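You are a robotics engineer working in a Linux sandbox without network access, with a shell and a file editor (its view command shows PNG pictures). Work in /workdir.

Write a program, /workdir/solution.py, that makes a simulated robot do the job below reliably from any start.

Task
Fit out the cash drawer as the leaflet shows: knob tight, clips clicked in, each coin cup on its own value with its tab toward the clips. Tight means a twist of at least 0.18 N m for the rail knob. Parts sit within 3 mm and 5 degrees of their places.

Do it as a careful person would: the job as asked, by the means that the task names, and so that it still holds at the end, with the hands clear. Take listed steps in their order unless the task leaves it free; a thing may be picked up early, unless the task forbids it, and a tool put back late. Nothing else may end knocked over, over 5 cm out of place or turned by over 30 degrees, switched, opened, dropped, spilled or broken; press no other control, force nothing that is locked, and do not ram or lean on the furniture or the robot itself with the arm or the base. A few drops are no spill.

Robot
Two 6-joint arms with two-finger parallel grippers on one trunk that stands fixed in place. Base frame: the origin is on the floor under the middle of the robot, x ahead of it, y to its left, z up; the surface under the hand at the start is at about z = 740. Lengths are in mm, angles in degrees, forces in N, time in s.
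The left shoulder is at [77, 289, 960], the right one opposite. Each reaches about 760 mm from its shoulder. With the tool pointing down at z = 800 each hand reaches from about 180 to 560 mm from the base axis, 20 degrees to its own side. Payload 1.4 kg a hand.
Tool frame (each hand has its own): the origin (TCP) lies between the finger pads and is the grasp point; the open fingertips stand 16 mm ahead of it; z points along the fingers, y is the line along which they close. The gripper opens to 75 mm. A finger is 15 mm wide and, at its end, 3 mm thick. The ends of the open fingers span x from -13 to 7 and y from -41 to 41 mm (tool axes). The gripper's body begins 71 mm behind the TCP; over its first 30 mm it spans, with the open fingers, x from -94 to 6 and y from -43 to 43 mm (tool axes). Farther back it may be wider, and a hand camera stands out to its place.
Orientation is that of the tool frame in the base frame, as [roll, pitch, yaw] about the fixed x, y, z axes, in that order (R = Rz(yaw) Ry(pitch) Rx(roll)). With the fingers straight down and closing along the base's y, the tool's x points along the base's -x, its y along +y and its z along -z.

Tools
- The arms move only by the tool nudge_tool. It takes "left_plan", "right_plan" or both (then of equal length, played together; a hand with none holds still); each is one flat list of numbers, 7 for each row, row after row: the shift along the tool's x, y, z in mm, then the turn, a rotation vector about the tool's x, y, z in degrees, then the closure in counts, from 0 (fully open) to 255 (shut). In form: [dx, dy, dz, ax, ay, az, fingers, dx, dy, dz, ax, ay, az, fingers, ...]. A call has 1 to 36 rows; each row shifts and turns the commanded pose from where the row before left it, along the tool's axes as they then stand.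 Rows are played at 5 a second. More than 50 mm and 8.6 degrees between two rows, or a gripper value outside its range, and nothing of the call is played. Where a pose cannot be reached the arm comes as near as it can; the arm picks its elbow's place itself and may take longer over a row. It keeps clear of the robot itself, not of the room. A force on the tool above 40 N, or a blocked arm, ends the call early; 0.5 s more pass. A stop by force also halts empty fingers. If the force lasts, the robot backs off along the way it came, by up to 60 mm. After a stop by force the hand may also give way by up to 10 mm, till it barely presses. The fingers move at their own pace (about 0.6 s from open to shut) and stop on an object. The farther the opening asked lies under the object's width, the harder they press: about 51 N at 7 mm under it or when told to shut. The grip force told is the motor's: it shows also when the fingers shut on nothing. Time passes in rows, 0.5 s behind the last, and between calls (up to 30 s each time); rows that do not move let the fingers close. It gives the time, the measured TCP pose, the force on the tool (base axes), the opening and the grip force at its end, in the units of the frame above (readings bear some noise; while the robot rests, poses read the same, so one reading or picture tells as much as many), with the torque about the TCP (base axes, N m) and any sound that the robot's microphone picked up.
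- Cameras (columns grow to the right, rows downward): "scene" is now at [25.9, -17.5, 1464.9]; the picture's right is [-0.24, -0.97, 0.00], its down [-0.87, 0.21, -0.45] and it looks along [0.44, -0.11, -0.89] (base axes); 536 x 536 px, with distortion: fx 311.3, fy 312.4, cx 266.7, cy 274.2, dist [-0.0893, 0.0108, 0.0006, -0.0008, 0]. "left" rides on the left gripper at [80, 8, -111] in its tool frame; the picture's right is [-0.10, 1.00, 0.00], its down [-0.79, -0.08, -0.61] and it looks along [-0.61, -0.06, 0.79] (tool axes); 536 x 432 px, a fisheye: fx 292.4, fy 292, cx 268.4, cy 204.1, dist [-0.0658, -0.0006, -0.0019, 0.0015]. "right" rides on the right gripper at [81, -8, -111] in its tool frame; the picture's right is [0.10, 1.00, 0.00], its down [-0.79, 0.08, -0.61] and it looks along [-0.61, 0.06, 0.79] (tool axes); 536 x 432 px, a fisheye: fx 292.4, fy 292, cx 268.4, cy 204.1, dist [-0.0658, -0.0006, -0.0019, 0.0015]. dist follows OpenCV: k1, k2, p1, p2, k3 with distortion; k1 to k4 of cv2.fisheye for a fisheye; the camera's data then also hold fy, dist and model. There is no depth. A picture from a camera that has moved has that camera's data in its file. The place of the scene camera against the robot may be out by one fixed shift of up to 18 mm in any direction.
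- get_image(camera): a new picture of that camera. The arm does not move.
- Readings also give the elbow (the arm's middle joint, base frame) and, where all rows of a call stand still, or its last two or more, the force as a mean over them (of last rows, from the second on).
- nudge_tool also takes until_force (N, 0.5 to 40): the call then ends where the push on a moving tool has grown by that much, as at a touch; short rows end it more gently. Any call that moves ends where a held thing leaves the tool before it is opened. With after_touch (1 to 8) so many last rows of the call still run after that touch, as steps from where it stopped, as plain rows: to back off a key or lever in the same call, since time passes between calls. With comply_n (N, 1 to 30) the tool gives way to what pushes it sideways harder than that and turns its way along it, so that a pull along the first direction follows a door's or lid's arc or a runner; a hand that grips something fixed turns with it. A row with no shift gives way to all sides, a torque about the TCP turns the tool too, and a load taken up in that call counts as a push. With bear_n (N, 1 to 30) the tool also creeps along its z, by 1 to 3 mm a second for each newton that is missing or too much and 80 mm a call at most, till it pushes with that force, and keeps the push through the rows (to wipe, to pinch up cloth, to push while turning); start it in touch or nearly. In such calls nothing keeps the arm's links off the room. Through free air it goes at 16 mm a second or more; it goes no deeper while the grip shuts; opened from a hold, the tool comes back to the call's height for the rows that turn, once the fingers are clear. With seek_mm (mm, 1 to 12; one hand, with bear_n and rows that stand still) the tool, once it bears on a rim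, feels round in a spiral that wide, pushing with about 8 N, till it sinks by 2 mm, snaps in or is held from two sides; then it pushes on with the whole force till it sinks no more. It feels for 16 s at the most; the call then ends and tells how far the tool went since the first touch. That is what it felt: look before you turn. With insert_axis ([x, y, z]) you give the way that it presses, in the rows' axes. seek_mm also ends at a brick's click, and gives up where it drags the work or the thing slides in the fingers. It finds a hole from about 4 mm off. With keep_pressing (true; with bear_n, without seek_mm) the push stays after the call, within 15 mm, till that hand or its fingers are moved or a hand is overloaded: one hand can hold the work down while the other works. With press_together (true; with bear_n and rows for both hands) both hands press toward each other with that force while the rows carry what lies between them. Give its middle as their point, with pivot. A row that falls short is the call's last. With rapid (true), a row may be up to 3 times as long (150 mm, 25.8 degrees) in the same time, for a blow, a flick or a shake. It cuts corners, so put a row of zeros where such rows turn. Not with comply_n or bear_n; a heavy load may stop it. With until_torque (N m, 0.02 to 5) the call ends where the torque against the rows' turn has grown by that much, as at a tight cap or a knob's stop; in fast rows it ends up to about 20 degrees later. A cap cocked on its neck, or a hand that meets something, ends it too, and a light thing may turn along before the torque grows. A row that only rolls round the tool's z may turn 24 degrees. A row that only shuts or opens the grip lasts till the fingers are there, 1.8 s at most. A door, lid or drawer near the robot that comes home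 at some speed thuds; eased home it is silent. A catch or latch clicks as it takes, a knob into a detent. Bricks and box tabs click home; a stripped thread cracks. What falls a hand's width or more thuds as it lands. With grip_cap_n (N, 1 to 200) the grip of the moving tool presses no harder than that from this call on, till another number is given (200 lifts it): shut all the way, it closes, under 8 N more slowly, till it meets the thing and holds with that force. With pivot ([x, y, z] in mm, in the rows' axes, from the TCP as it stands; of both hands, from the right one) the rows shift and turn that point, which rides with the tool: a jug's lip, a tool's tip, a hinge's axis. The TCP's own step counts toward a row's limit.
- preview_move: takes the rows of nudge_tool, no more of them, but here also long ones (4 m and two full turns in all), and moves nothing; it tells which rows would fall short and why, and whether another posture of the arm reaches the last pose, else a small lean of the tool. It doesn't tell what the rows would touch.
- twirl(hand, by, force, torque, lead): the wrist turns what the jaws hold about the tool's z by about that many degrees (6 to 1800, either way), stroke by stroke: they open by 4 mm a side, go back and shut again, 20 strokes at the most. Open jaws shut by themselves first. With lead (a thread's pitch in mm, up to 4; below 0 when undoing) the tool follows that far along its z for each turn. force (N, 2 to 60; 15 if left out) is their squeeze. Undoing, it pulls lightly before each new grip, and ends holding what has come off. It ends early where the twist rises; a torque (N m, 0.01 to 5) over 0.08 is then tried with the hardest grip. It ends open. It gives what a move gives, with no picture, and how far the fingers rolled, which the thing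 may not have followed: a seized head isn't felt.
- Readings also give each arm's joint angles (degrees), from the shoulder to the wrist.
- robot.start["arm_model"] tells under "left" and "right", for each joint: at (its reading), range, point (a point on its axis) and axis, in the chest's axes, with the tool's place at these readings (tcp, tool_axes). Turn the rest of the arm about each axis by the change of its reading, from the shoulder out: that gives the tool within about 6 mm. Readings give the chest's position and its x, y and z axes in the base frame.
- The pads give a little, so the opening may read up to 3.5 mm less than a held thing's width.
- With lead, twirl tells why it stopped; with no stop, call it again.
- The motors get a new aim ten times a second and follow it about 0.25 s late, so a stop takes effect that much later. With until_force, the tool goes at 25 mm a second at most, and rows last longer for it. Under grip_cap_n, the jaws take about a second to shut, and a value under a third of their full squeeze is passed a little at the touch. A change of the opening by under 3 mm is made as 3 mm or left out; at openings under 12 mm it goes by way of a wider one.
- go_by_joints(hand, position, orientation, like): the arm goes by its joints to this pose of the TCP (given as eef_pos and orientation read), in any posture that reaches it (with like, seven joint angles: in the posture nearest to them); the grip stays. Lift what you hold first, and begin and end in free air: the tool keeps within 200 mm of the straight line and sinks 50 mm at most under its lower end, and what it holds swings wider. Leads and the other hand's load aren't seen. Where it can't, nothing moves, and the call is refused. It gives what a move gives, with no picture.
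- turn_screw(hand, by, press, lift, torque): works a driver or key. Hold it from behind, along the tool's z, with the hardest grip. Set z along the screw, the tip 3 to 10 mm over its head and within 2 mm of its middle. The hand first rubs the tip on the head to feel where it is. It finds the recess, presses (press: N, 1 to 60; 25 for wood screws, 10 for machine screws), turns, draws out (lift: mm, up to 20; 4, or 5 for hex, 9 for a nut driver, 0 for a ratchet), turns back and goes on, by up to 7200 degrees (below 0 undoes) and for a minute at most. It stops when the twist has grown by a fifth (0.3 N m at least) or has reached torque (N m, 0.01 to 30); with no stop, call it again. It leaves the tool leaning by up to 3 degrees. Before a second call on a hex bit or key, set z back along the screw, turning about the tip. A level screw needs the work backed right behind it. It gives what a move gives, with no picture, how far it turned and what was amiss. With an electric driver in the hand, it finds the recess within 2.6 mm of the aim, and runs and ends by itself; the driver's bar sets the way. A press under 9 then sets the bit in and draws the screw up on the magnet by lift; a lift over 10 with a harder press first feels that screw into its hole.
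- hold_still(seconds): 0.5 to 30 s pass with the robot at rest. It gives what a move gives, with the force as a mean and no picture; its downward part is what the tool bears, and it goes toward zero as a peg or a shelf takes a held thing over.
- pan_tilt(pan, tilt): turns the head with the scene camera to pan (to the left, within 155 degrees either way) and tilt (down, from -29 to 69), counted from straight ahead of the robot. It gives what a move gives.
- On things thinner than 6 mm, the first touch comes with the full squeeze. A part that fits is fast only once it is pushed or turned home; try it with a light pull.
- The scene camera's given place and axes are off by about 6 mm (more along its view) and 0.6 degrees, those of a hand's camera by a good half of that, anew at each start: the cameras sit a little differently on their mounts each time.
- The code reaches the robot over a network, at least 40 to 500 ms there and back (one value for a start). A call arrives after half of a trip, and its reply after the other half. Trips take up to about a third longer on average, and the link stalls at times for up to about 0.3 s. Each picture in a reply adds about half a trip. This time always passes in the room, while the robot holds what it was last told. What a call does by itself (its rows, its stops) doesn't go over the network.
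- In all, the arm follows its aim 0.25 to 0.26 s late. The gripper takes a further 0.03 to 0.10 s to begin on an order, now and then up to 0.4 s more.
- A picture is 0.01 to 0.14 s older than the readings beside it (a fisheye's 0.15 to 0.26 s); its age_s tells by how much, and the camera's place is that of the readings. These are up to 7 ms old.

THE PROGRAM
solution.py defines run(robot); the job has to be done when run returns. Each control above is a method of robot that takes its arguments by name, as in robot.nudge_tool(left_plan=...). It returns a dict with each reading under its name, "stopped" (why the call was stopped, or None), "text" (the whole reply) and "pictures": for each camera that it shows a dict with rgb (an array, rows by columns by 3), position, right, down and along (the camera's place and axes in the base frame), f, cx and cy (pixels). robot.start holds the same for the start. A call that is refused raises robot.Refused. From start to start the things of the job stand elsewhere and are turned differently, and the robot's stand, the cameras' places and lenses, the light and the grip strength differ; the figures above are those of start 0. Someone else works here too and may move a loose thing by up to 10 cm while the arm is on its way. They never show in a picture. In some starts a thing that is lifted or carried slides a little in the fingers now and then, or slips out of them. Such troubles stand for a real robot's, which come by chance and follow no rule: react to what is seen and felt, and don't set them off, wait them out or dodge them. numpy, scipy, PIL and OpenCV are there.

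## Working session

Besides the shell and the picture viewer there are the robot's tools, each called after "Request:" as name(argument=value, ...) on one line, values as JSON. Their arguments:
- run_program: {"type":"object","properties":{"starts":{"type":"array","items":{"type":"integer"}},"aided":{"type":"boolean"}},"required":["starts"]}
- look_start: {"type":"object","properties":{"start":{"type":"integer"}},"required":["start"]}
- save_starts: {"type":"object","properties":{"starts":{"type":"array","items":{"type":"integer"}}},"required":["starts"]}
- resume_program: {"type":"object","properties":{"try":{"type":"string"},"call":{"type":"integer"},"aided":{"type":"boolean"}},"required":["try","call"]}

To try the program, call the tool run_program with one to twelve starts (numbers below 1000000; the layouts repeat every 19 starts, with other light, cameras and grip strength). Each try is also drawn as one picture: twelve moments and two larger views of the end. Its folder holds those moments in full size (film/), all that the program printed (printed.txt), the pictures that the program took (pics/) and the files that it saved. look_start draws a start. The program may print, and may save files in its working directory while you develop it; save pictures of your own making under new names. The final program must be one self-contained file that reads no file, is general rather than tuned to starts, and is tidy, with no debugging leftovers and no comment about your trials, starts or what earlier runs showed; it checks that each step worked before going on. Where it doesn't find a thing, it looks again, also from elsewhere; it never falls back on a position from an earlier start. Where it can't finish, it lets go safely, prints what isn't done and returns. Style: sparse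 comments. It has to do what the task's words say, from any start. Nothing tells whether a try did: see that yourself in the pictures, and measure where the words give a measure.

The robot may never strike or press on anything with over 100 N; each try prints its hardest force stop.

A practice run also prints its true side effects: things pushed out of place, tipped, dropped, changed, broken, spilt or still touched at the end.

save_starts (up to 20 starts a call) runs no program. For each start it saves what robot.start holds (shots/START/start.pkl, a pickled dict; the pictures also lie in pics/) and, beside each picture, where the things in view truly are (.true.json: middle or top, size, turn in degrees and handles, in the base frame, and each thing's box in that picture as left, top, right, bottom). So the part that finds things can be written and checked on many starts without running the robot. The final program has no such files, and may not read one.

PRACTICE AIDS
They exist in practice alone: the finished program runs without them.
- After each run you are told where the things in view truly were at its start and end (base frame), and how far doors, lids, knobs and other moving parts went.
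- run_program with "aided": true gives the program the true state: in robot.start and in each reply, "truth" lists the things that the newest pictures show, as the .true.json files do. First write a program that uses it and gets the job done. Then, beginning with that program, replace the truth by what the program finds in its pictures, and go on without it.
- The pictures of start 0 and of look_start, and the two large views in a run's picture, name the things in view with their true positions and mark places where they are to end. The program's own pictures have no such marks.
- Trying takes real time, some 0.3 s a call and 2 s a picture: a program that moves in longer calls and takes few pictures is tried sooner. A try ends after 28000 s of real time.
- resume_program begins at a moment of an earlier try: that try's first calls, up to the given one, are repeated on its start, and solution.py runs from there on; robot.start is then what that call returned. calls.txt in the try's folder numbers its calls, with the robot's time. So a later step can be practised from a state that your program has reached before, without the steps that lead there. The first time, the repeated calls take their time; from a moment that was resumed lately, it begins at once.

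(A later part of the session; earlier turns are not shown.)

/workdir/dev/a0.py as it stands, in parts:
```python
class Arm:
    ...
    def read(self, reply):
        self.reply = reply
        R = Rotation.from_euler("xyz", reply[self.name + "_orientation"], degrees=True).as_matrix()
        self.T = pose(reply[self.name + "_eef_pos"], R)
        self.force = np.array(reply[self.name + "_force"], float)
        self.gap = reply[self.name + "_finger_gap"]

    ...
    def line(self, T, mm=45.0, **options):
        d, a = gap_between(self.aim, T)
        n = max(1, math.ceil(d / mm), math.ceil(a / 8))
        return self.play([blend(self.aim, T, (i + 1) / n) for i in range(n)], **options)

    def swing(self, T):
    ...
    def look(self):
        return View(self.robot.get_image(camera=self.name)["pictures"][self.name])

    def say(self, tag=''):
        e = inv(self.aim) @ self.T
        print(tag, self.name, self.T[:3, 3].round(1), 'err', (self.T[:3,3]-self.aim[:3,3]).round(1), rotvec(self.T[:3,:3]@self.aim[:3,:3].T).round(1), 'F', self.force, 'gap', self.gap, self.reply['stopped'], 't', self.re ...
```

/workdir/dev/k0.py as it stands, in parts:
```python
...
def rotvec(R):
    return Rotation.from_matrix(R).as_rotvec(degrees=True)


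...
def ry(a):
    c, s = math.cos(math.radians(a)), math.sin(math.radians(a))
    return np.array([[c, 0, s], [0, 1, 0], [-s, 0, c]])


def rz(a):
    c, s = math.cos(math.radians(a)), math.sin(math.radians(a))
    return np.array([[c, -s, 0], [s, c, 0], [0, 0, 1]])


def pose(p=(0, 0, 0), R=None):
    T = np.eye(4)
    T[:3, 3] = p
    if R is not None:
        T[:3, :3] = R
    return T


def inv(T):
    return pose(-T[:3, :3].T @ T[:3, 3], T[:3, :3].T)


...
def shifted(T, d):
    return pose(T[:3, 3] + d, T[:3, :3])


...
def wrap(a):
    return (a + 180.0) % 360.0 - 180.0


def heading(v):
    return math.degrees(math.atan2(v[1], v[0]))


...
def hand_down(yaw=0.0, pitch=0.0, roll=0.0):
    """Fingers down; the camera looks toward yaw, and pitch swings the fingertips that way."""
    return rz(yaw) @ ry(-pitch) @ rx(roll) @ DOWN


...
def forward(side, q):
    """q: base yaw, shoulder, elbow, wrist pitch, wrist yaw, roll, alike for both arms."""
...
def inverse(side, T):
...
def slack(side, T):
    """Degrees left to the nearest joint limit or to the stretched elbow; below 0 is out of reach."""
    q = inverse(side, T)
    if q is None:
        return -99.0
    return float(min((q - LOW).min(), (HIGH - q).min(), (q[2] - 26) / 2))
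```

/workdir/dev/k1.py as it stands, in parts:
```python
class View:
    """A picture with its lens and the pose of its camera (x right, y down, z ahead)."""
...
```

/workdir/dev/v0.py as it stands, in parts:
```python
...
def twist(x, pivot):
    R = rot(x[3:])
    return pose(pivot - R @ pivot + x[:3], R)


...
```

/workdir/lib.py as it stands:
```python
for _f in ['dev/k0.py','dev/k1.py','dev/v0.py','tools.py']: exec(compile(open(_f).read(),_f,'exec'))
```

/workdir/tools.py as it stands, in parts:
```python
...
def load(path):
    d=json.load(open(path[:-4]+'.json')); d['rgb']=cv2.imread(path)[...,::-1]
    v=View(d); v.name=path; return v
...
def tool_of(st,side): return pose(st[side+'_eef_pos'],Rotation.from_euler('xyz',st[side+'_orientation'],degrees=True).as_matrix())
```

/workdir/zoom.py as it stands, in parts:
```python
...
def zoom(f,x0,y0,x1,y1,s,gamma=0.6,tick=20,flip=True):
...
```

```bash
cd /workdir
cat > t.py <<'E'
for f in ['lib.py','par.py','ba.py']: exec(open(f).read())
views=pickle.load(open('views4.pkl','rb'))
st=pickle.load(open('shots/12/start.pkl','rb')); S=pose([375,60,754])
for V in views:
    side=V['side']; sg=1 if side=='left' else -1; v=load(V['name']); mount=inv(tool_of(st,side))@View(st['pictures'][side]).T
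    T=V['tool']; O=S@inv(V['T'])@v.T@inv(mount); q=inverse(sg,T)
    print(V['name'][-13:-8],q.round(0),'dp',(O[:3,3]-T[:3,3]).round(1),'dR',rotvec(O[:3,:3]@T[:3,:3].T).round(1),'tool dp',(inv(T)@O)[:3,3].round(1),'dR',rotvec(T[:3,:3].T@O[:3,:3]).round(1),'dq',wrap(inverse(sg,O)-q).round(1))
E
python3 t.py
```

```text
/002_ [  3.  17. 115.  49.   0.  -3.] dp [-1.1 -0.6  3.5] dR [ 0.  -0.3 -1.8] tool dp [ 1.1 -0.6 -3.5] dR [-0.  -0.3  1.8] dq [-0.4 -0.9  0.2  0.3  0.  -1.4]
/004_ [  4.   5. 138.  22.  -1.  -3.] dp [-3.  -0.7  2.8] dR [ 0.5 -0.3 -1.7] tool dp [ 2.2 -0.7 -3.5] dR [-0.  -0.3  1.7] dq [-0.4 -1.3  0.7  0.4  0.1 -1.3]
/007_ [  5. -14. 156.  14.  -2.  -4.] dp [-3.3 -0.6  1.5] dR [ 0.8 -0.3 -1.6] tool dp [ 2.4 -0.6 -2.7] dR [-0.  -0.3  1.7] dq [-0.5 -1.6  0.8  0.5  0.2 -1.2]
/009_ [ -3.   1. 139.  36.  -9. -66.] dp [1.  2.  3.1] dR [ 0.2 -0.4 -1.5] tool dp [ 0.9  1.6 -3.3] dR [-0.2  0.1  1.5] dq [ 0.3 -0.7 -0.2  0.7  0.1 -1.8]
/012_ [ 15.   6. 135.  36.   3.  44.] dp [-2.4 -4.8  3.4] dR [ 0.1 -0.2 -1.8] tool dp [ 5.1 -0.3 -3.8] dR [ 0.3 -0.2  1.8] dq [-1.1 -1.3  0.5  0.6  0.  -0.8]
/014_ [  8.  24. 102.  54.   0.  -8.] dp [-1.   0.4  3.5] dR [-0.  -0.3 -1.5] tool dp [ 1.   0.4 -3.5] dR [ 0.  -0.3  1.5] dq [-0.1 -0.7  0.2  0.3 -0.  -1.4]
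/017_ [ 29.  23. 116.  42.   0. -29.] dp [-0.9 -2.3  2.4] dR [-0.6 -0.4 -1.6] tool dp [ 0.9 -2.2 -2.4] dR [ 0.6 -0.4  1.6] dq [-0.1 -0.8  0.5  0.3 -0.7 -1.5]
/019_ [ 23.  36.  94.  46.  -2. -23.] dp [-1.6 -1.   2.4] dR [-0.4 -0.2 -1.5] tool dp [ 1.4 -1.  -2.5] dR [ 0.5 -0.2  1.4] dq [ 0.  -0.7  0.5  0.2 -0.5 -1.5]
/021_ [ 19.  58.  50.  67.  -2. -19.] dp [-0.7 -0.7  2.6] dR [-0.3  0.2 -1.5] tool dp [ 0.4 -0.7 -2.6] dR [0.5 0.2 1.5] dq [-0.1  0.1 -0.7  1.  -0.4 -1.4]
/024_ [31. 33. 98. 50. -0. 38.] dp [-1.4 -6.3  2.2] dR [-0.3 -0.2 -1.8] tool dp [ 6.4 -0.8 -2.2] dR [0.3 0.2 1.8] dq [-0.7 -0.9  1.  -0.1 -0.4 -1.1]
/027_ [22. 41. 81. 48. 11. 47.] dp [-4.  -2.2 -0.8] dR [-3.1 -1.2 -2.4] tool dp [ 3.6  3.  -0.1] dR [2.7 2.5 1.7] dq [ 1.2 -0.9  1.8 -1.3 -3.9 -2.9]
/029_ [ 39.  12. 126.  35.   7.  40.] dp [-1.3 -7.6  1.9] dR [-0.4  0.1 -1.6] tool dp [ 7.3  0.  -3.2] dR [0.3 0.4 1.6] dq [-0.9 -1.   0.8  0.5 -0.4 -0.7]
/032_ [ 5. 41. 75. 54. -1. -5.] dp [-1.5 -0.6  2.9] dR [ 0.2  0.3 -1.7] tool dp [ 1.  -0.6 -3.1] dR [0.1 0.3 1.8] dq [-0.2 -0.3 -0.2  0.8 -0.  -1.6]
/034_ [  6.  27. 101.  27.  -2.  -5.] dp [-4.2 -1.   1.6] dR [ 0.7 -0.  -1.5] tool dp [ 3.2 -1.  -3.2] dR [ 0.  -0.   1.6] dq [-0.3 -1.   1.2 -0.2  0.1 -1.4]
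/037_ [-1. 39. 79. 59. 15. 81.] dp [-2.1 -3.2  2.4] dR [ 0.6  0.4 -1.5] tool dp [ 2.8  1.5 -3.2] dR [-0.1 -0.5  1.6] dq [-0.7 -0.3 -0.   0.5  0.6 -0.9]
/040_ [  1.  46.  67.  67.   0. -71.] dp [ 2.4 -1.3  2.3] dR [-0.2  0.1 -1.8] tool dp [-2.1  1.8 -2.3] dR [ 0.2 -0.1  1.8] dq [-0.1  0.4 -1.2  1.  -0.2 -1.6]
/042_ [-13.  55.  52.  68.  -1.  -8.] dp [0.2 1.5 2. ] dR [ 0.2 -0.1 -1.9] tool dp [ 0.1  1.5 -2. ] dR [-0.  -0.   1.9] dq [-0.  -0.2 -0.1  0.3  0.  -1.9]
/044_ [-21.  49.  65.  51.  -0.   0.] dp [-1.2  1.8  0. ] dR [ 0.8  0.  -1.8] tool dp [ 1.7  1.3 -0.5] dR [-0.2  0.3  2. ] dq [-0.1 -0.1  0.2  0.2  0.3 -1.9]
/047_ [-29.  52.  60.  48.   3.   8.] dp [-1.4  2.7  0.4] dR [ 1.2 -0.1 -1.7] tool dp [ 2.   2.1 -1.1] dR [-0.5  0.4  2. ] dq [-0.1 -0.2  0.2  0.4  0.5 -1.9]
/049_ [-23.  53.  59.  68.   0. -67.] dp [3.5 0.4 2.2] dR [ 0.4  0.1 -1.7] tool dp [ 0.4  3.5 -2.2] dR [0.1 0.4 1.7] dq [ 0.   0.8 -2.   1.4  0.3 -1.7]
/052_ [-24.  39.  84.  57.  -0.  23.] dp [-0.2  3.2  2.1] dR [ 0.6 -0.4 -1.5] tool dp [ 0.2  3.2 -2.1] dR [-0.6 -0.4  1.5] dq [-0.1 -0.5  0.2  0.2  0.7 -1.5]
/055_ [-34.  31. 100.  50.  -0. -55.] dp [4.1 3.1 1.8] dR [ 0.7 -0.1 -1.5] tool dp [ 3.1  4.1 -1.8] dR [-0.1  0.7  1.5] dq [ 0.4  0.3 -0.7  0.8  0.7 -1.8]
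/057_ [-36.  25. 109.  47.   0. -94.] dp [4.  1.8 1.7] dR [ 0.6  0.1 -1.5] tool dp [ 3.9  2.  -1.7] dR [0.5 0.5 1.5] dq [ 0.4  0.4 -1.   1.   0.5 -1.9]
/060_ [-28.  29. 103.  57.  -5.  27.] dp [0.7 1.9 1.7] dR [ 0.4 -0.9 -1.9] tool dp [-0.4  1.9 -1.7] dR [-0.7 -0.9  1.8] dq [-0.4 -0.6  0.2 -0.2  1.  -1.4]
/062_ [-43.  17. 118.  46.  -0. -67.] dp [4.5 2.9 1.7] dR [ 0.7 -0.2 -1.4] tool dp [ 4.2  3.3 -1.7] dR [0.  0.8 1.4] dq [ 0.5  0.2 -0.5  0.7  0.7 -1.9]
/065_ [-41.  -5. 142.  24.  16.  37.] dp [-2.4  3.6  0.5] dR [ 1.5 -0.6 -1.7] tool dp [ 2.   3.6 -1.5] dR [-0.7 -0.6  2.2] dq [-0.7 -0.7  0.6  0.3  1.1 -1.5]
/067_ [-38.  31.  83.  66.   0.  38.] dp [-0.8  2.   1.1] dR [ 1.  -0.8 -1.8] tool dp [ 0.8  2.  -1.1] dR [-1.  -0.8  1.8] dq [-0.5 -0.4  0.2  0.1  1.3 -1.3]
/069_ [-31.  33.  76.  70.   0.  12.] dp [0.8 2.4 2. ] dR [ 0.7 -0.5 -1.6] tool dp [ 0.   2.6 -2. ] dR [-0.9 -0.3  1.6] dq [-0.2 -0.2 -0.1  0.3  0.9 -1.4]
114_r [ 40.  34.  79.  67.   0. -40.] dp [  5.6 -13.2  -4.1] dR [-5.   1.7  4.5] tool dp [ -5.6 -13.2   4. ] dR [ 5.   1.8 -4.5] dq [-0.3  4.2 -5.4  5.7 -2.9  4.7]
116_r [ 41.  40.  84.  63.   6. -40.] dp [  7.4 -14.2  -2.9] dR [-4.6  1.6  4.7] tool dp [ -7.8 -14.2   1.7] dR [ 5.3  1.5 -3.9] dq [-0.5  4.2 -5.7  6.  -3.3  4.7]
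118_r [53. 32. 95. 53.  0. 47.] dp [ 14.3 -13.3  -3.2] dR [-5.8  0.6  4.3] tool dp [ 15.5 -11.9   3.1] dR [-1.6  5.7 -4.3] dq [-1.1  4.  -4.4  5.3 -3.4  5.3]
121_r [ 36.  52.  60.  68.  -0. -25.] dp [  5.3 -12.8  -3.1] dR [-4.9  2.   4.5] tool dp [ -3.  -13.5   3.1] dR [ 4.4  2.9 -4.5] dq [-0.2  5.6 -8.9  7.7 -3.   4.6]
123_r [45. 40. 82. 58.  0. 85.] dp [10.1 -9.  -4.6] dR [-5.6  1.2  4.4] tool dp [13.4 -2.   4.6] dR [-4.5  3.5 -4.4] dq [-0.5  4.4 -5.7  5.9 -3.4  4.8]
126_r [30. 57. 50. 57. -0.  0.] dp [  2.3 -10.8  -6.7] dR [-5.6  2.4  3.9] tool dp [  5.2 -10.5   5.5] dR [ 2.4  4.9 -4.8] dq [  0.1   7.5 -12.9  10.3  -2.6   4.6]
128_r [28. 57. 48. 70.  9. 62.] dp [ 3.6 -6.1 -5.3] dR [-4.9  2.2  4.5] tool dp [ 6.9 -3.6  4.2] dR [-2.9  4.9 -4. ] dq [  0.4   8.3 -14.3  10.8  -3.1   4.2]
130_r [ 17.  37.  85.  59.   0. -17.] dp [ 1.4 -6.4 -0.7] dR [-3.5  3.5  4.6] tool dp [-1.4 -6.4  0.7] dR [ 3.5  3.5 -4.6] dq [ 0.5  4.4 -6.3  6.3 -2.5  4. ]
133_r [25. 32. 95. 53.  0. 64.] dp [ 7.5 -6.3 -0.4] dR [-4.5  2.7  4.3] tool dp [ 6.2 -7.5  0.3] dR [-2.7  4.5 -4.3] dq [ 0.2  4.2 -5.8  5.8 -3.1  4. ]
135_r [ 13.  31.  96.  53.  -0. -73.] dp [-3.  -4.  -3.4] dR [-2.9  3.6  4.6] tool dp [-1.9 -4.6  3.4] dR [ 4.6 -0.7 -4.6] dq [ 0.6  3.7 -5.   5.5 -2.2  3.9]
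138_r [ 23.  13. 128.  12. -11. -21.] dp [  1.9 -10.7  -8. ] dR [-5.6  3.5  3.2] tool dp [  2.3 -10.7   7.9] dR [ 3.4  3.4 -5.5] dq [-0.2  3.8 -3.9  4.5 -2.   4.8]
140_r [ 29.  15. 120.  45.  -0.  -9.] dp [  6.7 -13.   -0.3] dR [-4.5  2.5  4.3] tool dp [ -1.9 -14.5   0.4] dR [ 3.4  3.9 -4.3] dq [-0.6  3.9 -4.2  4.5 -2.9  4.7]
142_r [ 40.   7. 129.  44.   0.  79.] dp [ 10.6 -10.3  -1.7] dR [-5.2  1.4  4.3] tool dp [14.2 -4.1  1.7] dR [-3.8  3.9 -4.3] dq [-1.   3.9 -3.2  3.5 -3.3  5.2]
```

```bash
cd /workdir; cat > t.py <<'E'
for f in ['lib.py','par.py','ba.py']: exec(open(f).read())
views=pickle.load(open('views4.pkl','rb'))
from scipy.optimize import least_squares
st=pickle.load(open('shots/12/start.pkl','rb'))
for V in views: V['view']=load(V['name'])
for side,sg in (('left',1),('right',-1)):
    VV=[V for V in views if V['side']==side and '027' not in V['name']]; mount=inv(tool_of(st,side))@View(st['pictures'][side]).T
    S=pose([375,60,754])
    def tau(q):
        e=lambda q:(lambda T:T[2,3]-T[2,2]*110)(forward(sg,q)); return np.array([(e(q+np.eye(6)[i]*.1)-e(q))/.1*57.3/300 for i in range(6)])
    prev=None
    for V in VV:
        V['q']=inverse(sg,V['tool']); V['tau']=tau(V['q']); V['dir']=np.zeros(6) if prev is None else np.clip((V['q']-prev)/2,-1,1); prev=V['q']
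    def res(x,mode):
        out=[]
        for V in VV:
            q=V['q']; dq=x[:6]+(x[12:18]*V['tau'] if 'g' in mode else 0)+(x[24:30]*V['dir'] if 'b' in mode else 0)+(x[30:36]*(q-[0,35,90,50,0,0])/50 if 's' in mode else 0)
            C=forward(sg,q+dq)@twist(x[6:12],np.zeros(3))@mount; O=S@inv(V['T'])@V['view'].T
            if 't' in mode: C=shifted(C,x[18:21])
            if 'r' in mode: C=twist(np.r_[0,0,0,x[21:24]],np.array([60,300*sg,920]))@C
            out+=[*(C[:3,3]-O[:3,3]),*rotvec(C[:3,:3]@O[:3,:3].T)*4]
        return np.r_[out,x[:6]/3,x[6:9]/3,x[9:12]/.5,x[12:18]/1,x[18:21]/15,x[21:24]/1,x[24:]/1]
    for mode in ('t','tg','tgr','tgb','tgs'):
        r=least_squares(res,np.zeros(36),args=(mode,)); E=r.fun[:-36].reshape(-1,6)/[1,1,1,4,4,4]; x=r.x
        print(side,mode,'rms',np.sqrt((E**2).mean(0)),'\n   q',x[:6],'mount',x[6:12],'g',x[12:18],'t',x[18:24],x[24:30] if 'b' in mode else x[30:] if 's' in mode else '')
E
python3 t.py
```

```text
left t rms [0.48 0.63 0.84 0.44 0.32 0.16] 
   q [-0.12 -0.15  1.06 -0.74  0.37 -1.54] mount [ 1.97  0.59 -3.53  0.18 -0.21  0.03] g [ 0. -0. -0. -0. -0. -0.] t [ 3.12 -1.87  2.05  0.    0.    0.  ] 
left tg rms [0.42 0.61 0.85 0.46 0.25 0.16] 
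   q [-0.11 -0.68  0.8  -0.51  0.36 -1.55] mount [ 2.11  0.68 -2.56  0.17 -0.16  0.03] g [ 0.   -0.29 -0.38 -1.03 -0.18  0.  ] t [ 3.35 -2.05  1.95  0.    0.    0.  ] 
left tgr rms [0.4  0.56 0.53 0.09 0.15 0.15] 
   q [-0.07  0.34  0.78 -0.42  0.14 -1.57] mount [ 2.1   0.84 -2.92  0.11 -0.15  0.03] g [-0.   -0.38 -0.27 -1.03 -1.03  0.01] t [ 4.06 -1.98  0.78  0.05 -1.24 -0.01] 
left tgb rms [0.37 0.34 0.82 0.45 0.25 0.13] 
   q [-0.13 -0.78  0.69 -0.39  0.37 -1.53] mount [ 2.01  0.68 -2.66  0.18 -0.18  0.03] g [-0.   -0.38 -0.36 -0.73 -0.19 -0.  ] t [ 3.24 -2.08  1.32 -0.   -0.   -0.  ] [-0.09 -0.04 -0.01 -0.06 -0.07 -0.07]
left tgs rms [0.4  0.61 0.85 0.46 0.25 0.14] 
   q [-0.1  -0.3   0.75 -0.45  0.36 -1.56] mount [ 2.22  0.66 -2.5   0.17 -0.17  0.03] g [-0.    0.11 -0.51 -0.85 -0.13  0.01] t [ 3.81 -2.12  1.53  0.    0.   -0.  ] [ 0.08  0.35 -0.05 -0.19  0.05 -0.07]
right t rms [0.84 0.79 1.2  0.23 0.19 0.18] 
   q [ 0.89  0.46  0.13  3.75 -2.85  3.42] mount [ 0.4  -0.58 -0.83 -0.13  0.27 -0.08] g [ 0.  0. -0. -0.  0.  0.] t [17.29  2.65 -2.89  0.    0.    0.  ] 
right tg rms [0.74 0.73 1.18 0.24 0.14 0.18] 
   q [ 0.91  0.07 -0.26  3.95 -2.84  3.4 ] mount [ 0.48 -0.72  0.04 -0.1   0.3  -0.08] g [ 0.   -0.17 -0.63 -0.98 -0.03  0.  ] t [17.72  2.86 -3.    0.    0.    0.  ] 
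right tgr rms [0.76 0.48 0.32 0.08 0.11 0.12] 
   q [ 0.76  0.7  -0.34  4.11 -1.86  3.51] mount [ 0.49 -0.88 -0.42 -0.04  0.28 -0.08] g [-0.   -0.26 -0.72 -1.05 -0.32  0.  ] t [18.96  2.51 -5.13 -0.36 -1.31  0.08] 
right tgb rms [0.52 0.8  1.09 0.24 0.13 0.14] 
   q [ 0.72  0.07 -0.35  4.08 -2.84  3.59] mount [ 0.05 -0.73 -0.57 -0.09  0.28 -0.08] g [-0.   -0.22 -0.46 -0.79  0.11 -0.  ] t [16.49  3.49 -4.08 -0.    0.    0.  ] [-0.13 -0.03 -0.04 -0.03 -0.19  0.02]
right tgs rms [0.55 0.76 1.14 0.24 0.13 0.16] 
   q [ 1.17  0.34 -0.42  4.18 -2.83  3.42] mount [ 0.16 -0.76 -0.05 -0.1   0.27 -0.08] g [ 0.    0.02 -0.47 -0.73  0.09 -0.  ] t [17.04  2.62 -3.86  0.   -0.   -0.  ] [-0.43  0.11 -0.09 -0.23 -0.55 -0.  ]
```

```bash
cd /workdir
cat > dev/e3.py <<'E'


def run(robot):
    L=Arm(robot,'left'); R=Arm(robot,'right')
    for A in (L,R):
        A.swing(pose([300,A.side*520,930],hand_down(A.side*30)))
    robot.pan_tilt(pan=0,tilt=60)
    truth=robot.get_image(camera='scene')['truth']
    truth=truth['things'] if isinstance(truth,dict) else truth
    for A in (L,R):
        A.swing(pose([450,A.side*560,850],hand_down(A.side*40,-5)))
        for g in (0,100,200):
            A.closure=g; A.line(A.aim); A.look(); A.say('fingers')
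        A.closure=0
        A.swing(pose([400,A.side*420,930],hand_down(A.side*20)))
    for t in truth:
        if t['tilt']>5 or t['name']=='rail knob':
            print(t)
            c=np.array(t['centre']); A=L if c[1]>-50 else R
            az=heading(c-[60,300*A.side,0])
            for yaw in (az-80,az,az+80):
                best=None
                for pit in (0,10,20,30,40):
                    for lean in (0,10,20,30):
                        Rm=rz(az)@ry(-lean)@rz(-az)@hand_down(yaw,pit)
                        p=c-Rm@np.array([25,0,60.]); p[2]=max(p[2],835)
                        T=pose(p,Rm)
                        if best is None and slack(A.side,T)>2: best=T
                if best is not None:
                    A.swing(best); A.look()
            A.line(shifted(A.aim,[-20,0,20]))
E
cat dev/k0.py dev/k1.py dev/a0.py dev/e3.py > solution.py
```

```text
(no output)
```

Request:
run_program(starts=[10,6,14], aided=true)

```text
start 10: the program crashed; ended at 5 s after 4 calls; force stops 0; side effects: none; picture: runs/005_start10/film.png
truly, at the start (base frame, mm): note divider middle [340.0, 275.0, 774.0], turned -90.0 degrees; note divider middle [340.0, 315.0, 774.0], turned -90.0 degrees; note divider middle [340.0, 355.0, 774.0], turned -90.0 degrees; clip rail middle [425.0, 460.0, 767.0], turned 0.0 degrees; coin cup middle [461.0, -381.0, 778.0], turned -95.0 degrees; coin cup middle [402.0, -189.0, 780.0], turned 89.0 degrees; coin cup middle [473.0, -274.0, 780.0], turned 111.0 degrees; coin cup middle [305.0, -175.0, 780.0], turned -90.0 degrees; coin cup middle [558.0, -324.0, 780.0], turned 1.0 degrees; coin cup middle [580.0, -155.0, 780.0], turned -52.0 degrees; coin cup middle [298.0, -266.0, 780.0], turned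 119.0 degrees; coin cup middle [465.0, -175.0, 780.0], turned -90.0 degrees; rail knob middle [335.0, 405.0, 767.0], turned -90.0 degrees; note clip middle [525.0, 404.0, 787.0], turned -90.0 degrees; note clip middle [564.0, 239.0, 760.0], turned -74.0 degrees; note clip middle [479.0, 294.0, 764.0], turned 135.0 degrees
truly, at the end (base frame, mm): note divider middle [340.0, 275.0, 774.0], turned -90.0 degrees; note divider middle [340.0, 315.0, 774.0], turned -90.0 degrees; note divider middle [340.0, 355.0, 774.0], turned -90.0 degrees; clip rail middle [425.0, 460.0, 767.0], turned 0.0 degrees; coin cup middle [461.0, -381.0, 778.0], turned -95.0 degrees; coin cup middle [402.0, -189.0, 780.0], turned 89.0 degrees; coin cup middle [473.0, -274.0, 780.0], turned 111.0 degrees; coin cup middle [305.0, -175.0, 780.0], turned -90.0 degrees; coin cup middle [558.0, -324.0, 780.0], turned 1.0 degrees; coin cup middle [580.0, -155.0, 780.0], turned -52.0 degrees; coin cup middle [298.0, -266.0, 780.0], turned 119.0 degrees; coin cup middle [465.0, -175.0, 780.0], turned -90.0 degrees; rail knob middle [335.0, 405.0, 767.0], turned -90.0 degrees; note clip middle [525.0, 404.0, 787.0], turned -90.0 degrees; note clip middle [564.0, 239.0, 760.0], turned -74.0 degrees; note clip middle [479.0, 294.0, 764.0], turned 135.0 degrees
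Traceback (most recent call last):
  File "solution.py", line 253, in run
    A.swing(pose([450,A.side*560,850],hand_down(A.side*40,-5)))
    ~~~~~~~^^^^^^^^^^^^^^^^^^^^^^^^^^^^^^^^^^^^^^^^^^^^^^^^^^^^
  File "solution.py", line 228, in swing
    path = [self.aim] + [forward(self.side, q0 + (q1 - q0) * (i + 1) / n) for i in range(n)]
                                                  ~~~^~~~
TypeError: unsupported operand type(s) for -: 'NoneType' and 'float'

start 6: the program crashed; ended at 6 s after 4 calls; force stops 0; side effects: none; picture: runs/005_start6/film.png
truly, at the start (base frame, mm): note divider middle [240.0, 175.0, 774.0], turned -90.0 degrees; note divider middle [240.0, 215.0, 774.0], turned -90.0 degrees; note divider middle [240.0, 255.0, 774.0], turned -90.0 degrees; clip rail middle [325.0, 360.0, 767.0], turned 0.0 degrees; coin cup middle [395.0, -387.0, 780.0], turned -157.0 degrees; coin cup middle [282.0, -314.0, 780.0], turned -130.0 degrees; coin cup middle [432.0, -484.0, 777.0], turned -113.0 degrees; coin cup middle [205.0, -275.0, 780.0], turned -90.0 degrees; coin cup middle [299.0, -523.0, 763.0], turned 174.0 degrees; coin cup middle [479.0, -277.0, 780.0], turned -172.0 degrees; coin cup middle [216.0, -438.0, 780.0], turned -62.0 degrees; coin cup middle [365.0, -275.0, 780.0], turned -90.0 degrees; rail knob middle [235.0, 305.0, 767.0], turned -90.0 degrees; note clip middle [425.0, 304.0, 787.0], turned -90.0 degrees; note clip middle [424.0, 260.0, 787.0], turned -90.0 degrees; note clip middle [425.0, 216.0, 787.0], turned -90.0 degrees
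truly, at the end (base frame, mm): note divider middle [240.0, 175.0, 774.0], turned -90.0 degrees; note divider middle [240.0, 215.0, 774.0], turned -90.0 degrees; note divider middle [240.0, 255.0, 774.0], turned -90.0 degrees; clip rail middle [325.0, 360.0, 767.0], turned 0.0 degrees; coin cup middle [395.0, -387.0, 780.0], turned -157.0 degrees; coin cup middle [282.0, -314.0, 780.0], turned -130.0 degrees; coin cup middle [432.0, -484.0, 777.0], turned -113.0 degrees; coin cup middle [205.0, -275.0, 780.0], turned -90.0 degrees; coin cup middle [299.0, -523.0, 763.0], turned 174.0 degrees; coin cup middle [479.0, -277.0, 780.0], turned -172.0 degrees; coin cup middle [216.0, -438.0, 780.0], turned -62.0 degrees; coin cup middle [365.0, -275.0, 780.0], turned -90.0 degrees; rail knob middle [235.0, 305.0, 767.0], turned -90.0 degrees; note clip middle [425.0, 304.0, 787.0], turned -90.0 degrees; note clip middle [424.0, 260.0, 787.0], turned -90.0 degrees; note clip middle [425.0, 216.0, 787.0], turned -90.0 degrees
Traceback (most recent call last):
  File "solution.py", line 253, in run
    A.swing(pose([450,A.side*560,850],hand_down(A.side*40,-5)))
    ~~~~~~~^^^^^^^^^^^^^^^^^^^^^^^^^^^^^^^^^^^^^^^^^^^^^^^^^^^^
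  File "solution.py", line 228, in swing
    path = [self.aim] + [forward(self.side, q0 + (q1 - q0) * (i + 1) / n) for i in range(n)]
                                                  ~~~^~~~
TypeError: unsupported operand type(s) for -: 'NoneType' and 'float'

start 14: the program crashed; ended at 5 s after 4 calls; force stops 0; side effects: none; picture: runs/005_start14/film.png
truly, at the start (base frame, mm): note divider middle [340.0, 225.0, 774.0], turned -90.0 degrees; note divider middle [340.0, 265.0, 774.0], turned -90.0 degrees; note divider middle [340.0, 305.0, 774.0], turned -90.0 degrees; clip rail middle [425.0, 410.0, 767.0], turned 0.0 degrees; coin cup middle [465.0, -330.0, 780.0], turned -90.0 degrees; coin cup middle [435.0, -226.0, 780.0], turned 44.0 degrees; coin cup middle [558.0, -321.0, 780.0], turned -146.0 degrees; coin cup middle [307.0, -241.0, 780.0], turned 66.0 degrees; coin cup middle [506.0, -417.0, 780.0], turned -77.0 degrees; coin cup middle [545.0, -225.0, 780.0], turned -90.0 degrees; coin cup middle [309.0, -436.0, 776.0], turned -10.0 degrees; coin cup middle [376.0, -341.0, 780.0], turned 155.0 degrees; rail knob middle [448.0, 325.0, 767.0], turned -2.0 degrees; note clip middle [525.0, 354.0, 787.0], turned -90.0 degrees; note clip middle [524.0, 310.0, 787.0], turned -90.0 degrees; note clip middle [600.0, 222.0, 759.0], turned 3.0 degrees
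truly, at the end (base frame, mm): note divider middle [340.0, 225.0, 774.0], turned -90.0 degrees; note divider middle [340.0, 265.0, 774.0], turned -90.0 degrees; note divider middle [340.0, 305.0, 774.0], turned -90.0 degrees; clip rail middle [425.0, 410.0, 767.0], turned 0.0 degrees; coin cup middle [465.0, -330.0, 780.0], turned -90.0 degrees; coin cup middle [435.0, -226.0, 780.0], turned 44.0 degrees; coin cup middle [558.0, -321.0, 780.0], turned -146.0 degrees; coin cup middle [307.0, -241.0, 780.0], turned 66.0 degrees; coin cup middle [506.0, -417.0, 780.0], turned -77.0 degrees; coin cup middle [545.0, -225.0, 780.0], turned -90.0 degrees; coin cup middle [309.0, -436.0, 776.0], turned -10.0 degrees; coin cup middle [376.0, -341.0, 780.0], turned 155.0 degrees; rail knob middle [448.0, 325.0, 767.0], turned -2.0 degrees; note clip middle [525.0, 354.0, 787.0], turned -90.0 degrees; note clip middle [524.0, 310.0, 787.0], turned -90.0 degrees; note clip middle [600.0, 222.0, 759.0], turned 3.0 degrees
Traceback (most recent call last):
  File "solution.py", line 253, in run
    A.swing(pose([450,A.side*560,850],hand_down(A.side*40,-5)))
    ~~~~~~~^^^^^^^^^^^^^^^^^^^^^^^^^^^^^^^^^^^^^^^^^^^^^^^^^^^^
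  File "solution.py", line 228, in swing
    path = [self.aim] + [forward(self.side, q0 + (q1 - q0) * (i + 1) / n) for i in range(n)]
                                                  ~~~^~~~
TypeError: unsupported operand type(s) for -: 'NoneType' and 'float'
```

```bash
cd /workdir; ls runs; for d in runs/00[5-7]*; do echo $d; grep name $d/printed.txt | cut -c1-130; ls $d/pics/*.png | xargs -n1 basename | tr '\n' ' '; echo; done
```

```text
002_start1
003_start12
004_start12
005_start10
005_start14
005_start6
runs/005_start10
000_left.png 000_right.png 000_scene.png 004_scene.png 
runs/005_start14
000_left.png 000_right.png 000_scene.png 004_scene.png 
runs/005_start6
000_left.png 000_right.png 000_scene.png 005_scene.png 
```

```bash
cd /workdir; sed -i 's/pose(\[450,A.side\*560,850\],hand_down(A.side\*40,-5))/pose([390,A.side*520,870],hand_down(A.side*50,0))/' dev/e3.py; cat dev/k0.py dev/k1.py dev/a0.py dev/e3.py > solution.py
```

```text
(no output)
```

Request:
run_program(starts=[10,6], aided=true)

```text
start 10: the program ran to its end; ended at 67 s after 48 calls; force stops 0; side effects: none; picture: runs/006_start10/film.png
truly, at the start (base frame, mm): note divider middle [340.0, 275.0, 774.0], turned -90.0 degrees; note divider middle [340.0, 315.0, 774.0], turned -90.0 degrees; note divider middle [340.0, 355.0, 774.0], turned -90.0 degrees; clip rail middle [425.0, 460.0, 767.0], turned 0.0 degrees; coin cup middle [461.0, -381.0, 778.0], turned -95.0 degrees; coin cup middle [402.0, -189.0, 780.0], turned 89.0 degrees; coin cup middle [473.0, -274.0, 780.0], turned 111.0 degrees; coin cup middle [305.0, -175.0, 780.0], turned -90.0 degrees; coin cup middle [558.0, -324.0, 780.0], turned 1.0 degrees; coin cup middle [580.0, -155.0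, 780.0], turned -52.0 degrees; coin cup middle [298.0, -266.0, 780.0], turned 119.0 degrees; coin cup middle [465.0, -175.0, 780.0], turned -90.0 degrees; rail knob middle [335.0, 405.0, 767.0], turned -90.0 degrees; note clip middle [525.0, 404.0, 787.0], turned -90.0 degrees; note clip middle [564.0, 239.0, 760.0], turned -74.0 degrees; note clip middle [479.0, 294.0, 764.0], turned 135.0 degrees
truly, at the end (base frame, mm): note divider middle [340.0, 275.0, 774.0], turned -90.0 degrees; note divider middle [340.0, 315.0, 774.0], turned -90.0 degrees; note divider middle [340.0, 355.0, 774.0], turned -90.0 degrees; clip rail middle [425.0, 460.0, 767.0], turned 0.0 degrees; coin cup middle [461.0, -381.0, 778.0], turned -95.0 degrees; coin cup middle [402.0, -189.0, 780.0], turned 89.0 degrees; coin cup middle [473.0, -274.0, 780.0], turned 111.0 degrees; coin cup middle [305.0, -175.0, 780.0], turned -90.0 degrees; coin cup middle [558.0, -324.0, 780.0], turned 1.0 degrees; coin cup middle [580.0, -155.0, 780.0], turned -52.0 degrees; coin cup middle [298.0, -266.0, 780.0], turned 119.0 degrees; coin cup middle [465.0, -175.0, 780.0], turned -90.0 degrees; rail knob middle [335.0, 405.0, 767.0], turned -90.0 degrees; note clip middle [525.0, 404.0, 787.0], turned -90.0 degrees; note clip middle [564.0, 239.0, 760.0], turned -74.0 degrees; note clip middle [479.0, 294.0, 764.0], turned 135.0 degrees
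fingers left [389.9 518.6 870.8] err [-0.1 -1.4  0.8] [ 0.2 -0.3 -0. ] F [-5.6 -3.8 -0.6] gap 75.0 None t 7.8
fingers left [390.2 518.6 870.2] err [ 0.2 -1.4  0.2] [ 0.2 -0.2 -0.1] F [-4.7 -2.6  0.5] gap 45.9 None t 9.4
fingers left [389.3 518.4 869.7] err [-0.7 -1.6 -0.3] [ 0.2 -0.1  0. ] F [ 4.5  2.2 -0.7] gap 16.0 None t 11.0
fingers right [ 391.5 -522.1  873.1] err [ 1.5 -2.1  3.1] [0.  0.1 0.3] F [-3.2  3.5  0.3] gap 75.0 None t 15.3
fingers right [ 391.9 -521.9  872.8] err [ 1.9 -1.9  2.8] [0.1 0.2 0.1] F [-5.2  2.8 -0.3] gap 45.9 None t 16.8
fingers right [ 392.9 -522.1  873.2] err [ 2.9 -2.1  3.2] [-0.   0.   0.1] F [-3.3  2.9  0.7] gap 16.0 None t 18.4
{'name': 'coin cup', 'centre': [461.0, -381.0, 778.0], 'size': [71.0, 47.0, 52.0], 'yaw': -95.0, 'tilt': 21, 'foot_top_z': [740.0, 815.0]}
{'name': 'rail knob', 'centre': [335.0, 405.0, 767.0], 'size': [26.0, 26.0, 26.0], 'yaw': -90.0, 'tilt': 0, 'foot_top_z': [754.0, 780.0]}
{'name': 'note clip', 'centre': [564.0, 239.0, 760.0], 'size': [22.0, 94.0, 64.0], 'yaw': -74.0, 'tilt': 71, 'foot_top_z': [723.0, 797.0]}
{'name': 'note clip', 'centre': [479.0, 294.0, 764.0], 'size': [22.0, 94.0, 64.0], 'yaw': 135.0, 'tilt': 91, 'foot_top_z': [752.0, 776.0]}

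start 6: the program ran to its end; ended at 47 s after 41 calls; force stops 0; side effects: none; picture: runs/006_start6/film.png
truly, at the start (base frame, mm): note divider middle [240.0, 175.0, 774.0], turned -90.0 degrees; note divider middle [240.0, 215.0, 774.0], turned -90.0 degrees; note divider middle [240.0, 255.0, 774.0], turned -90.0 degrees; clip rail middle [325.0, 360.0, 767.0], turned 0.0 degrees; coin cup middle [395.0, -387.0, 780.0], turned -157.0 degrees; coin cup middle [282.0, -314.0, 780.0], turned -130.0 degrees; coin cup middle [432.0, -484.0, 777.0], turned -113.0 degrees; coin cup middle [205.0, -275.0, 780.0], turned -90.0 degrees; coin cup middle [299.0, -523.0, 763.0], turned 174.0 degrees; coin cup middle [479.0, -277.0, 780.0], turned -172.0 degrees; coin cup middle [216.0, -438.0, 780.0], turned -62.0 degrees; coin cup middle [365.0, -275.0, 780.0], turned -90.0 degrees; rail knob middle [235.0, 305.0, 767.0], turned -90.0 degrees; note clip middle [425.0, 304.0, 787.0], turned -90.0 degrees; note clip middle [424.0, 260.0, 787.0], turned -90.0 degrees; note clip middle [425.0, 216.0, 787.0], turned -90.0 degrees
truly, at the end (base frame, mm): note divider middle [240.0, 175.0, 774.0], turned -90.0 degrees; note divider middle [240.0, 215.0, 774.0], turned -90.0 degrees; note divider middle [240.0, 255.0, 774.0], turned -90.0 degrees; clip rail middle [325.0, 360.0, 767.0], turned 0.0 degrees; coin cup middle [395.0, -387.0, 780.0], turned -157.0 degrees; coin cup middle [282.0, -314.0, 780.0], turned -130.0 degrees; coin cup middle [432.0, -484.0, 777.0], turned -113.0 degrees; coin cup middle [205.0, -275.0, 780.0], turned -90.0 degrees; coin cup middle [299.0, -523.0, 763.0], turned 174.0 degrees; coin cup middle [479.0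, -277.0, 780.0], turned -172.0 degrees; coin cup middle [216.0, -438.0, 780.0], turned -62.0 degrees; coin cup middle [365.0, -275.0, 780.0], turned -90.0 degrees; rail knob middle [235.0, 305.0, 767.0], turned -90.0 degrees; note clip middle [425.0, 304.0, 787.0], turned -90.0 degrees; note clip middle [424.0, 260.0, 787.0], turned -90.0 degrees; note clip middle [425.0, 216.0, 787.0], turned -90.0 degrees
fingers left [388.3 520.  870.3] err [-1.7  0.   0.3] [ 0.1  0.2 -0.3] F [-5.4 -3.1 -1.3] gap 74.9 None t 8.5
fingers left [388.8 519.7 870.1] err [-1.2 -0.3  0.1] [ 0.1  0.2 -0.1] F [-5.2 -2.8 -0.4] gap 46.1 None t 9.6
fingers left [389.1 519.8 869.8] err [-0.9 -0.2 -0.2] [ 0.1  0.2 -0.2] F [-5.2 -3.1  0.4] gap 15.8 None t 10.6
fingers right [ 390.2 -521.6  872.2] err [ 0.2 -1.6  2.2] [-0.3  0.   0.4] F [-4.3  3.3 -0.6] gap 74.9 None t 14.1
fingers right [ 389.4 -520.9  871.1] err [-0.6 -0.9  1.1] [-0.2  0.1  0.1] F [ 1.6 -2.2  0.8] gap 46.1 None t 15.1
fingers right [ 390.5 -521.1  871.7] err [ 0.5 -1.1  1.7] [-0.3  0.   0.2] F [-4.3  2.7 -0.3] gap 15.8 None t 16.2
{'name': 'coin cup', 'centre': [432.0, -484.0, 777.0], 'size': [71.0, 47.0, 52.0], 'yaw': -113.0, 'tilt': 17, 'foot_top_z': [740.0, 814.0]}
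{'name': 'coin cup', 'centre': [299.0, -523.0, 763.0], 'size': [71.0, 47.0, 52.0], 'yaw': 174.0, 'tilt': 90, 'foot_top_z': [740.0, 787.0]}
{'name': 'rail knob', 'centre': [235.0, 305.0, 767.0], 'size': [26.0, 26.0, 26.0], 'yaw': -90.0, 'tilt': 0, 'foot_top_z': [754.0, 780.0]}
```

```bash
cd /workdir; for d in runs/006*; do echo $d; grep name $d/printed.txt | cut -c1-130; ls $d/pics/*.png | xargs -n1 basename | tr '\n' ' '; echo; done
```

```text
runs/006_start10
{'name': 'coin cup', 'centre': [461.0, -381.0, 778.0], 'size': [71.0, 47.0, 52.0], 'yaw': -95.0, 'tilt': 21, 'foot_top_z': [740.0,
{'name': 'rail knob', 'centre': [335.0, 405.0, 767.0], 'size': [26.0, 26.0, 26.0], 'yaw': -90.0, 'tilt': 0, 'foot_top_z': [754.0, 
{'name': 'note clip', 'centre': [564.0, 239.0, 760.0], 'size': [22.0, 94.0, 64.0], 'yaw': -74.0, 'tilt': 71, 'foot_top_z': [723.0,
{'name': 'note clip', 'centre': [479.0, 294.0, 764.0], 'size': [22.0, 94.0, 64.0], 'yaw': 135.0, 'tilt': 91, 'foot_top_z': [752.0,
000_left.png 000_right.png 000_scene.png 005_scene.png 008_left.png 010_left.png 013_left.png 017_right.png 020_right.png 022_right.png 026_right.png 028_right.png 031_right.png 034_left.png 037_left.png 039_left.png 043_left.png 045_left.png 048_left.png 052_left.png 054_left.png 057_left.png 
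runs/006_start6
{'name': 'coin cup', 'centre': [432.0, -484.0, 777.0], 'size': [71.0, 47.0, 52.0], 'yaw': -113.0, 'tilt': 17, 'foot_top_z': [740.0
{'name': 'coin cup', 'centre': [299.0, -523.0, 763.0], 'size': [71.0, 47.0, 52.0], 'yaw': 174.0, 'tilt': 90, 'foot_top_z': [740.0,
{'name': 'rail knob', 'centre': [235.0, 305.0, 767.0], 'size': [26.0, 26.0, 26.0], 'yaw': -90.0, 'tilt': 0, 'foot_top_z': [754.0, 
000_left.png 000_right.png 000_scene.png 005_scene.png 008_left.png 010_left.png 012_left.png 017_right.png 019_right.png 021_right.png 025_right.png 028_right.png 030_right.png 034_right.png 036_right.png 039_right.png 042_left.png 045_left.png 047_left.png 
```

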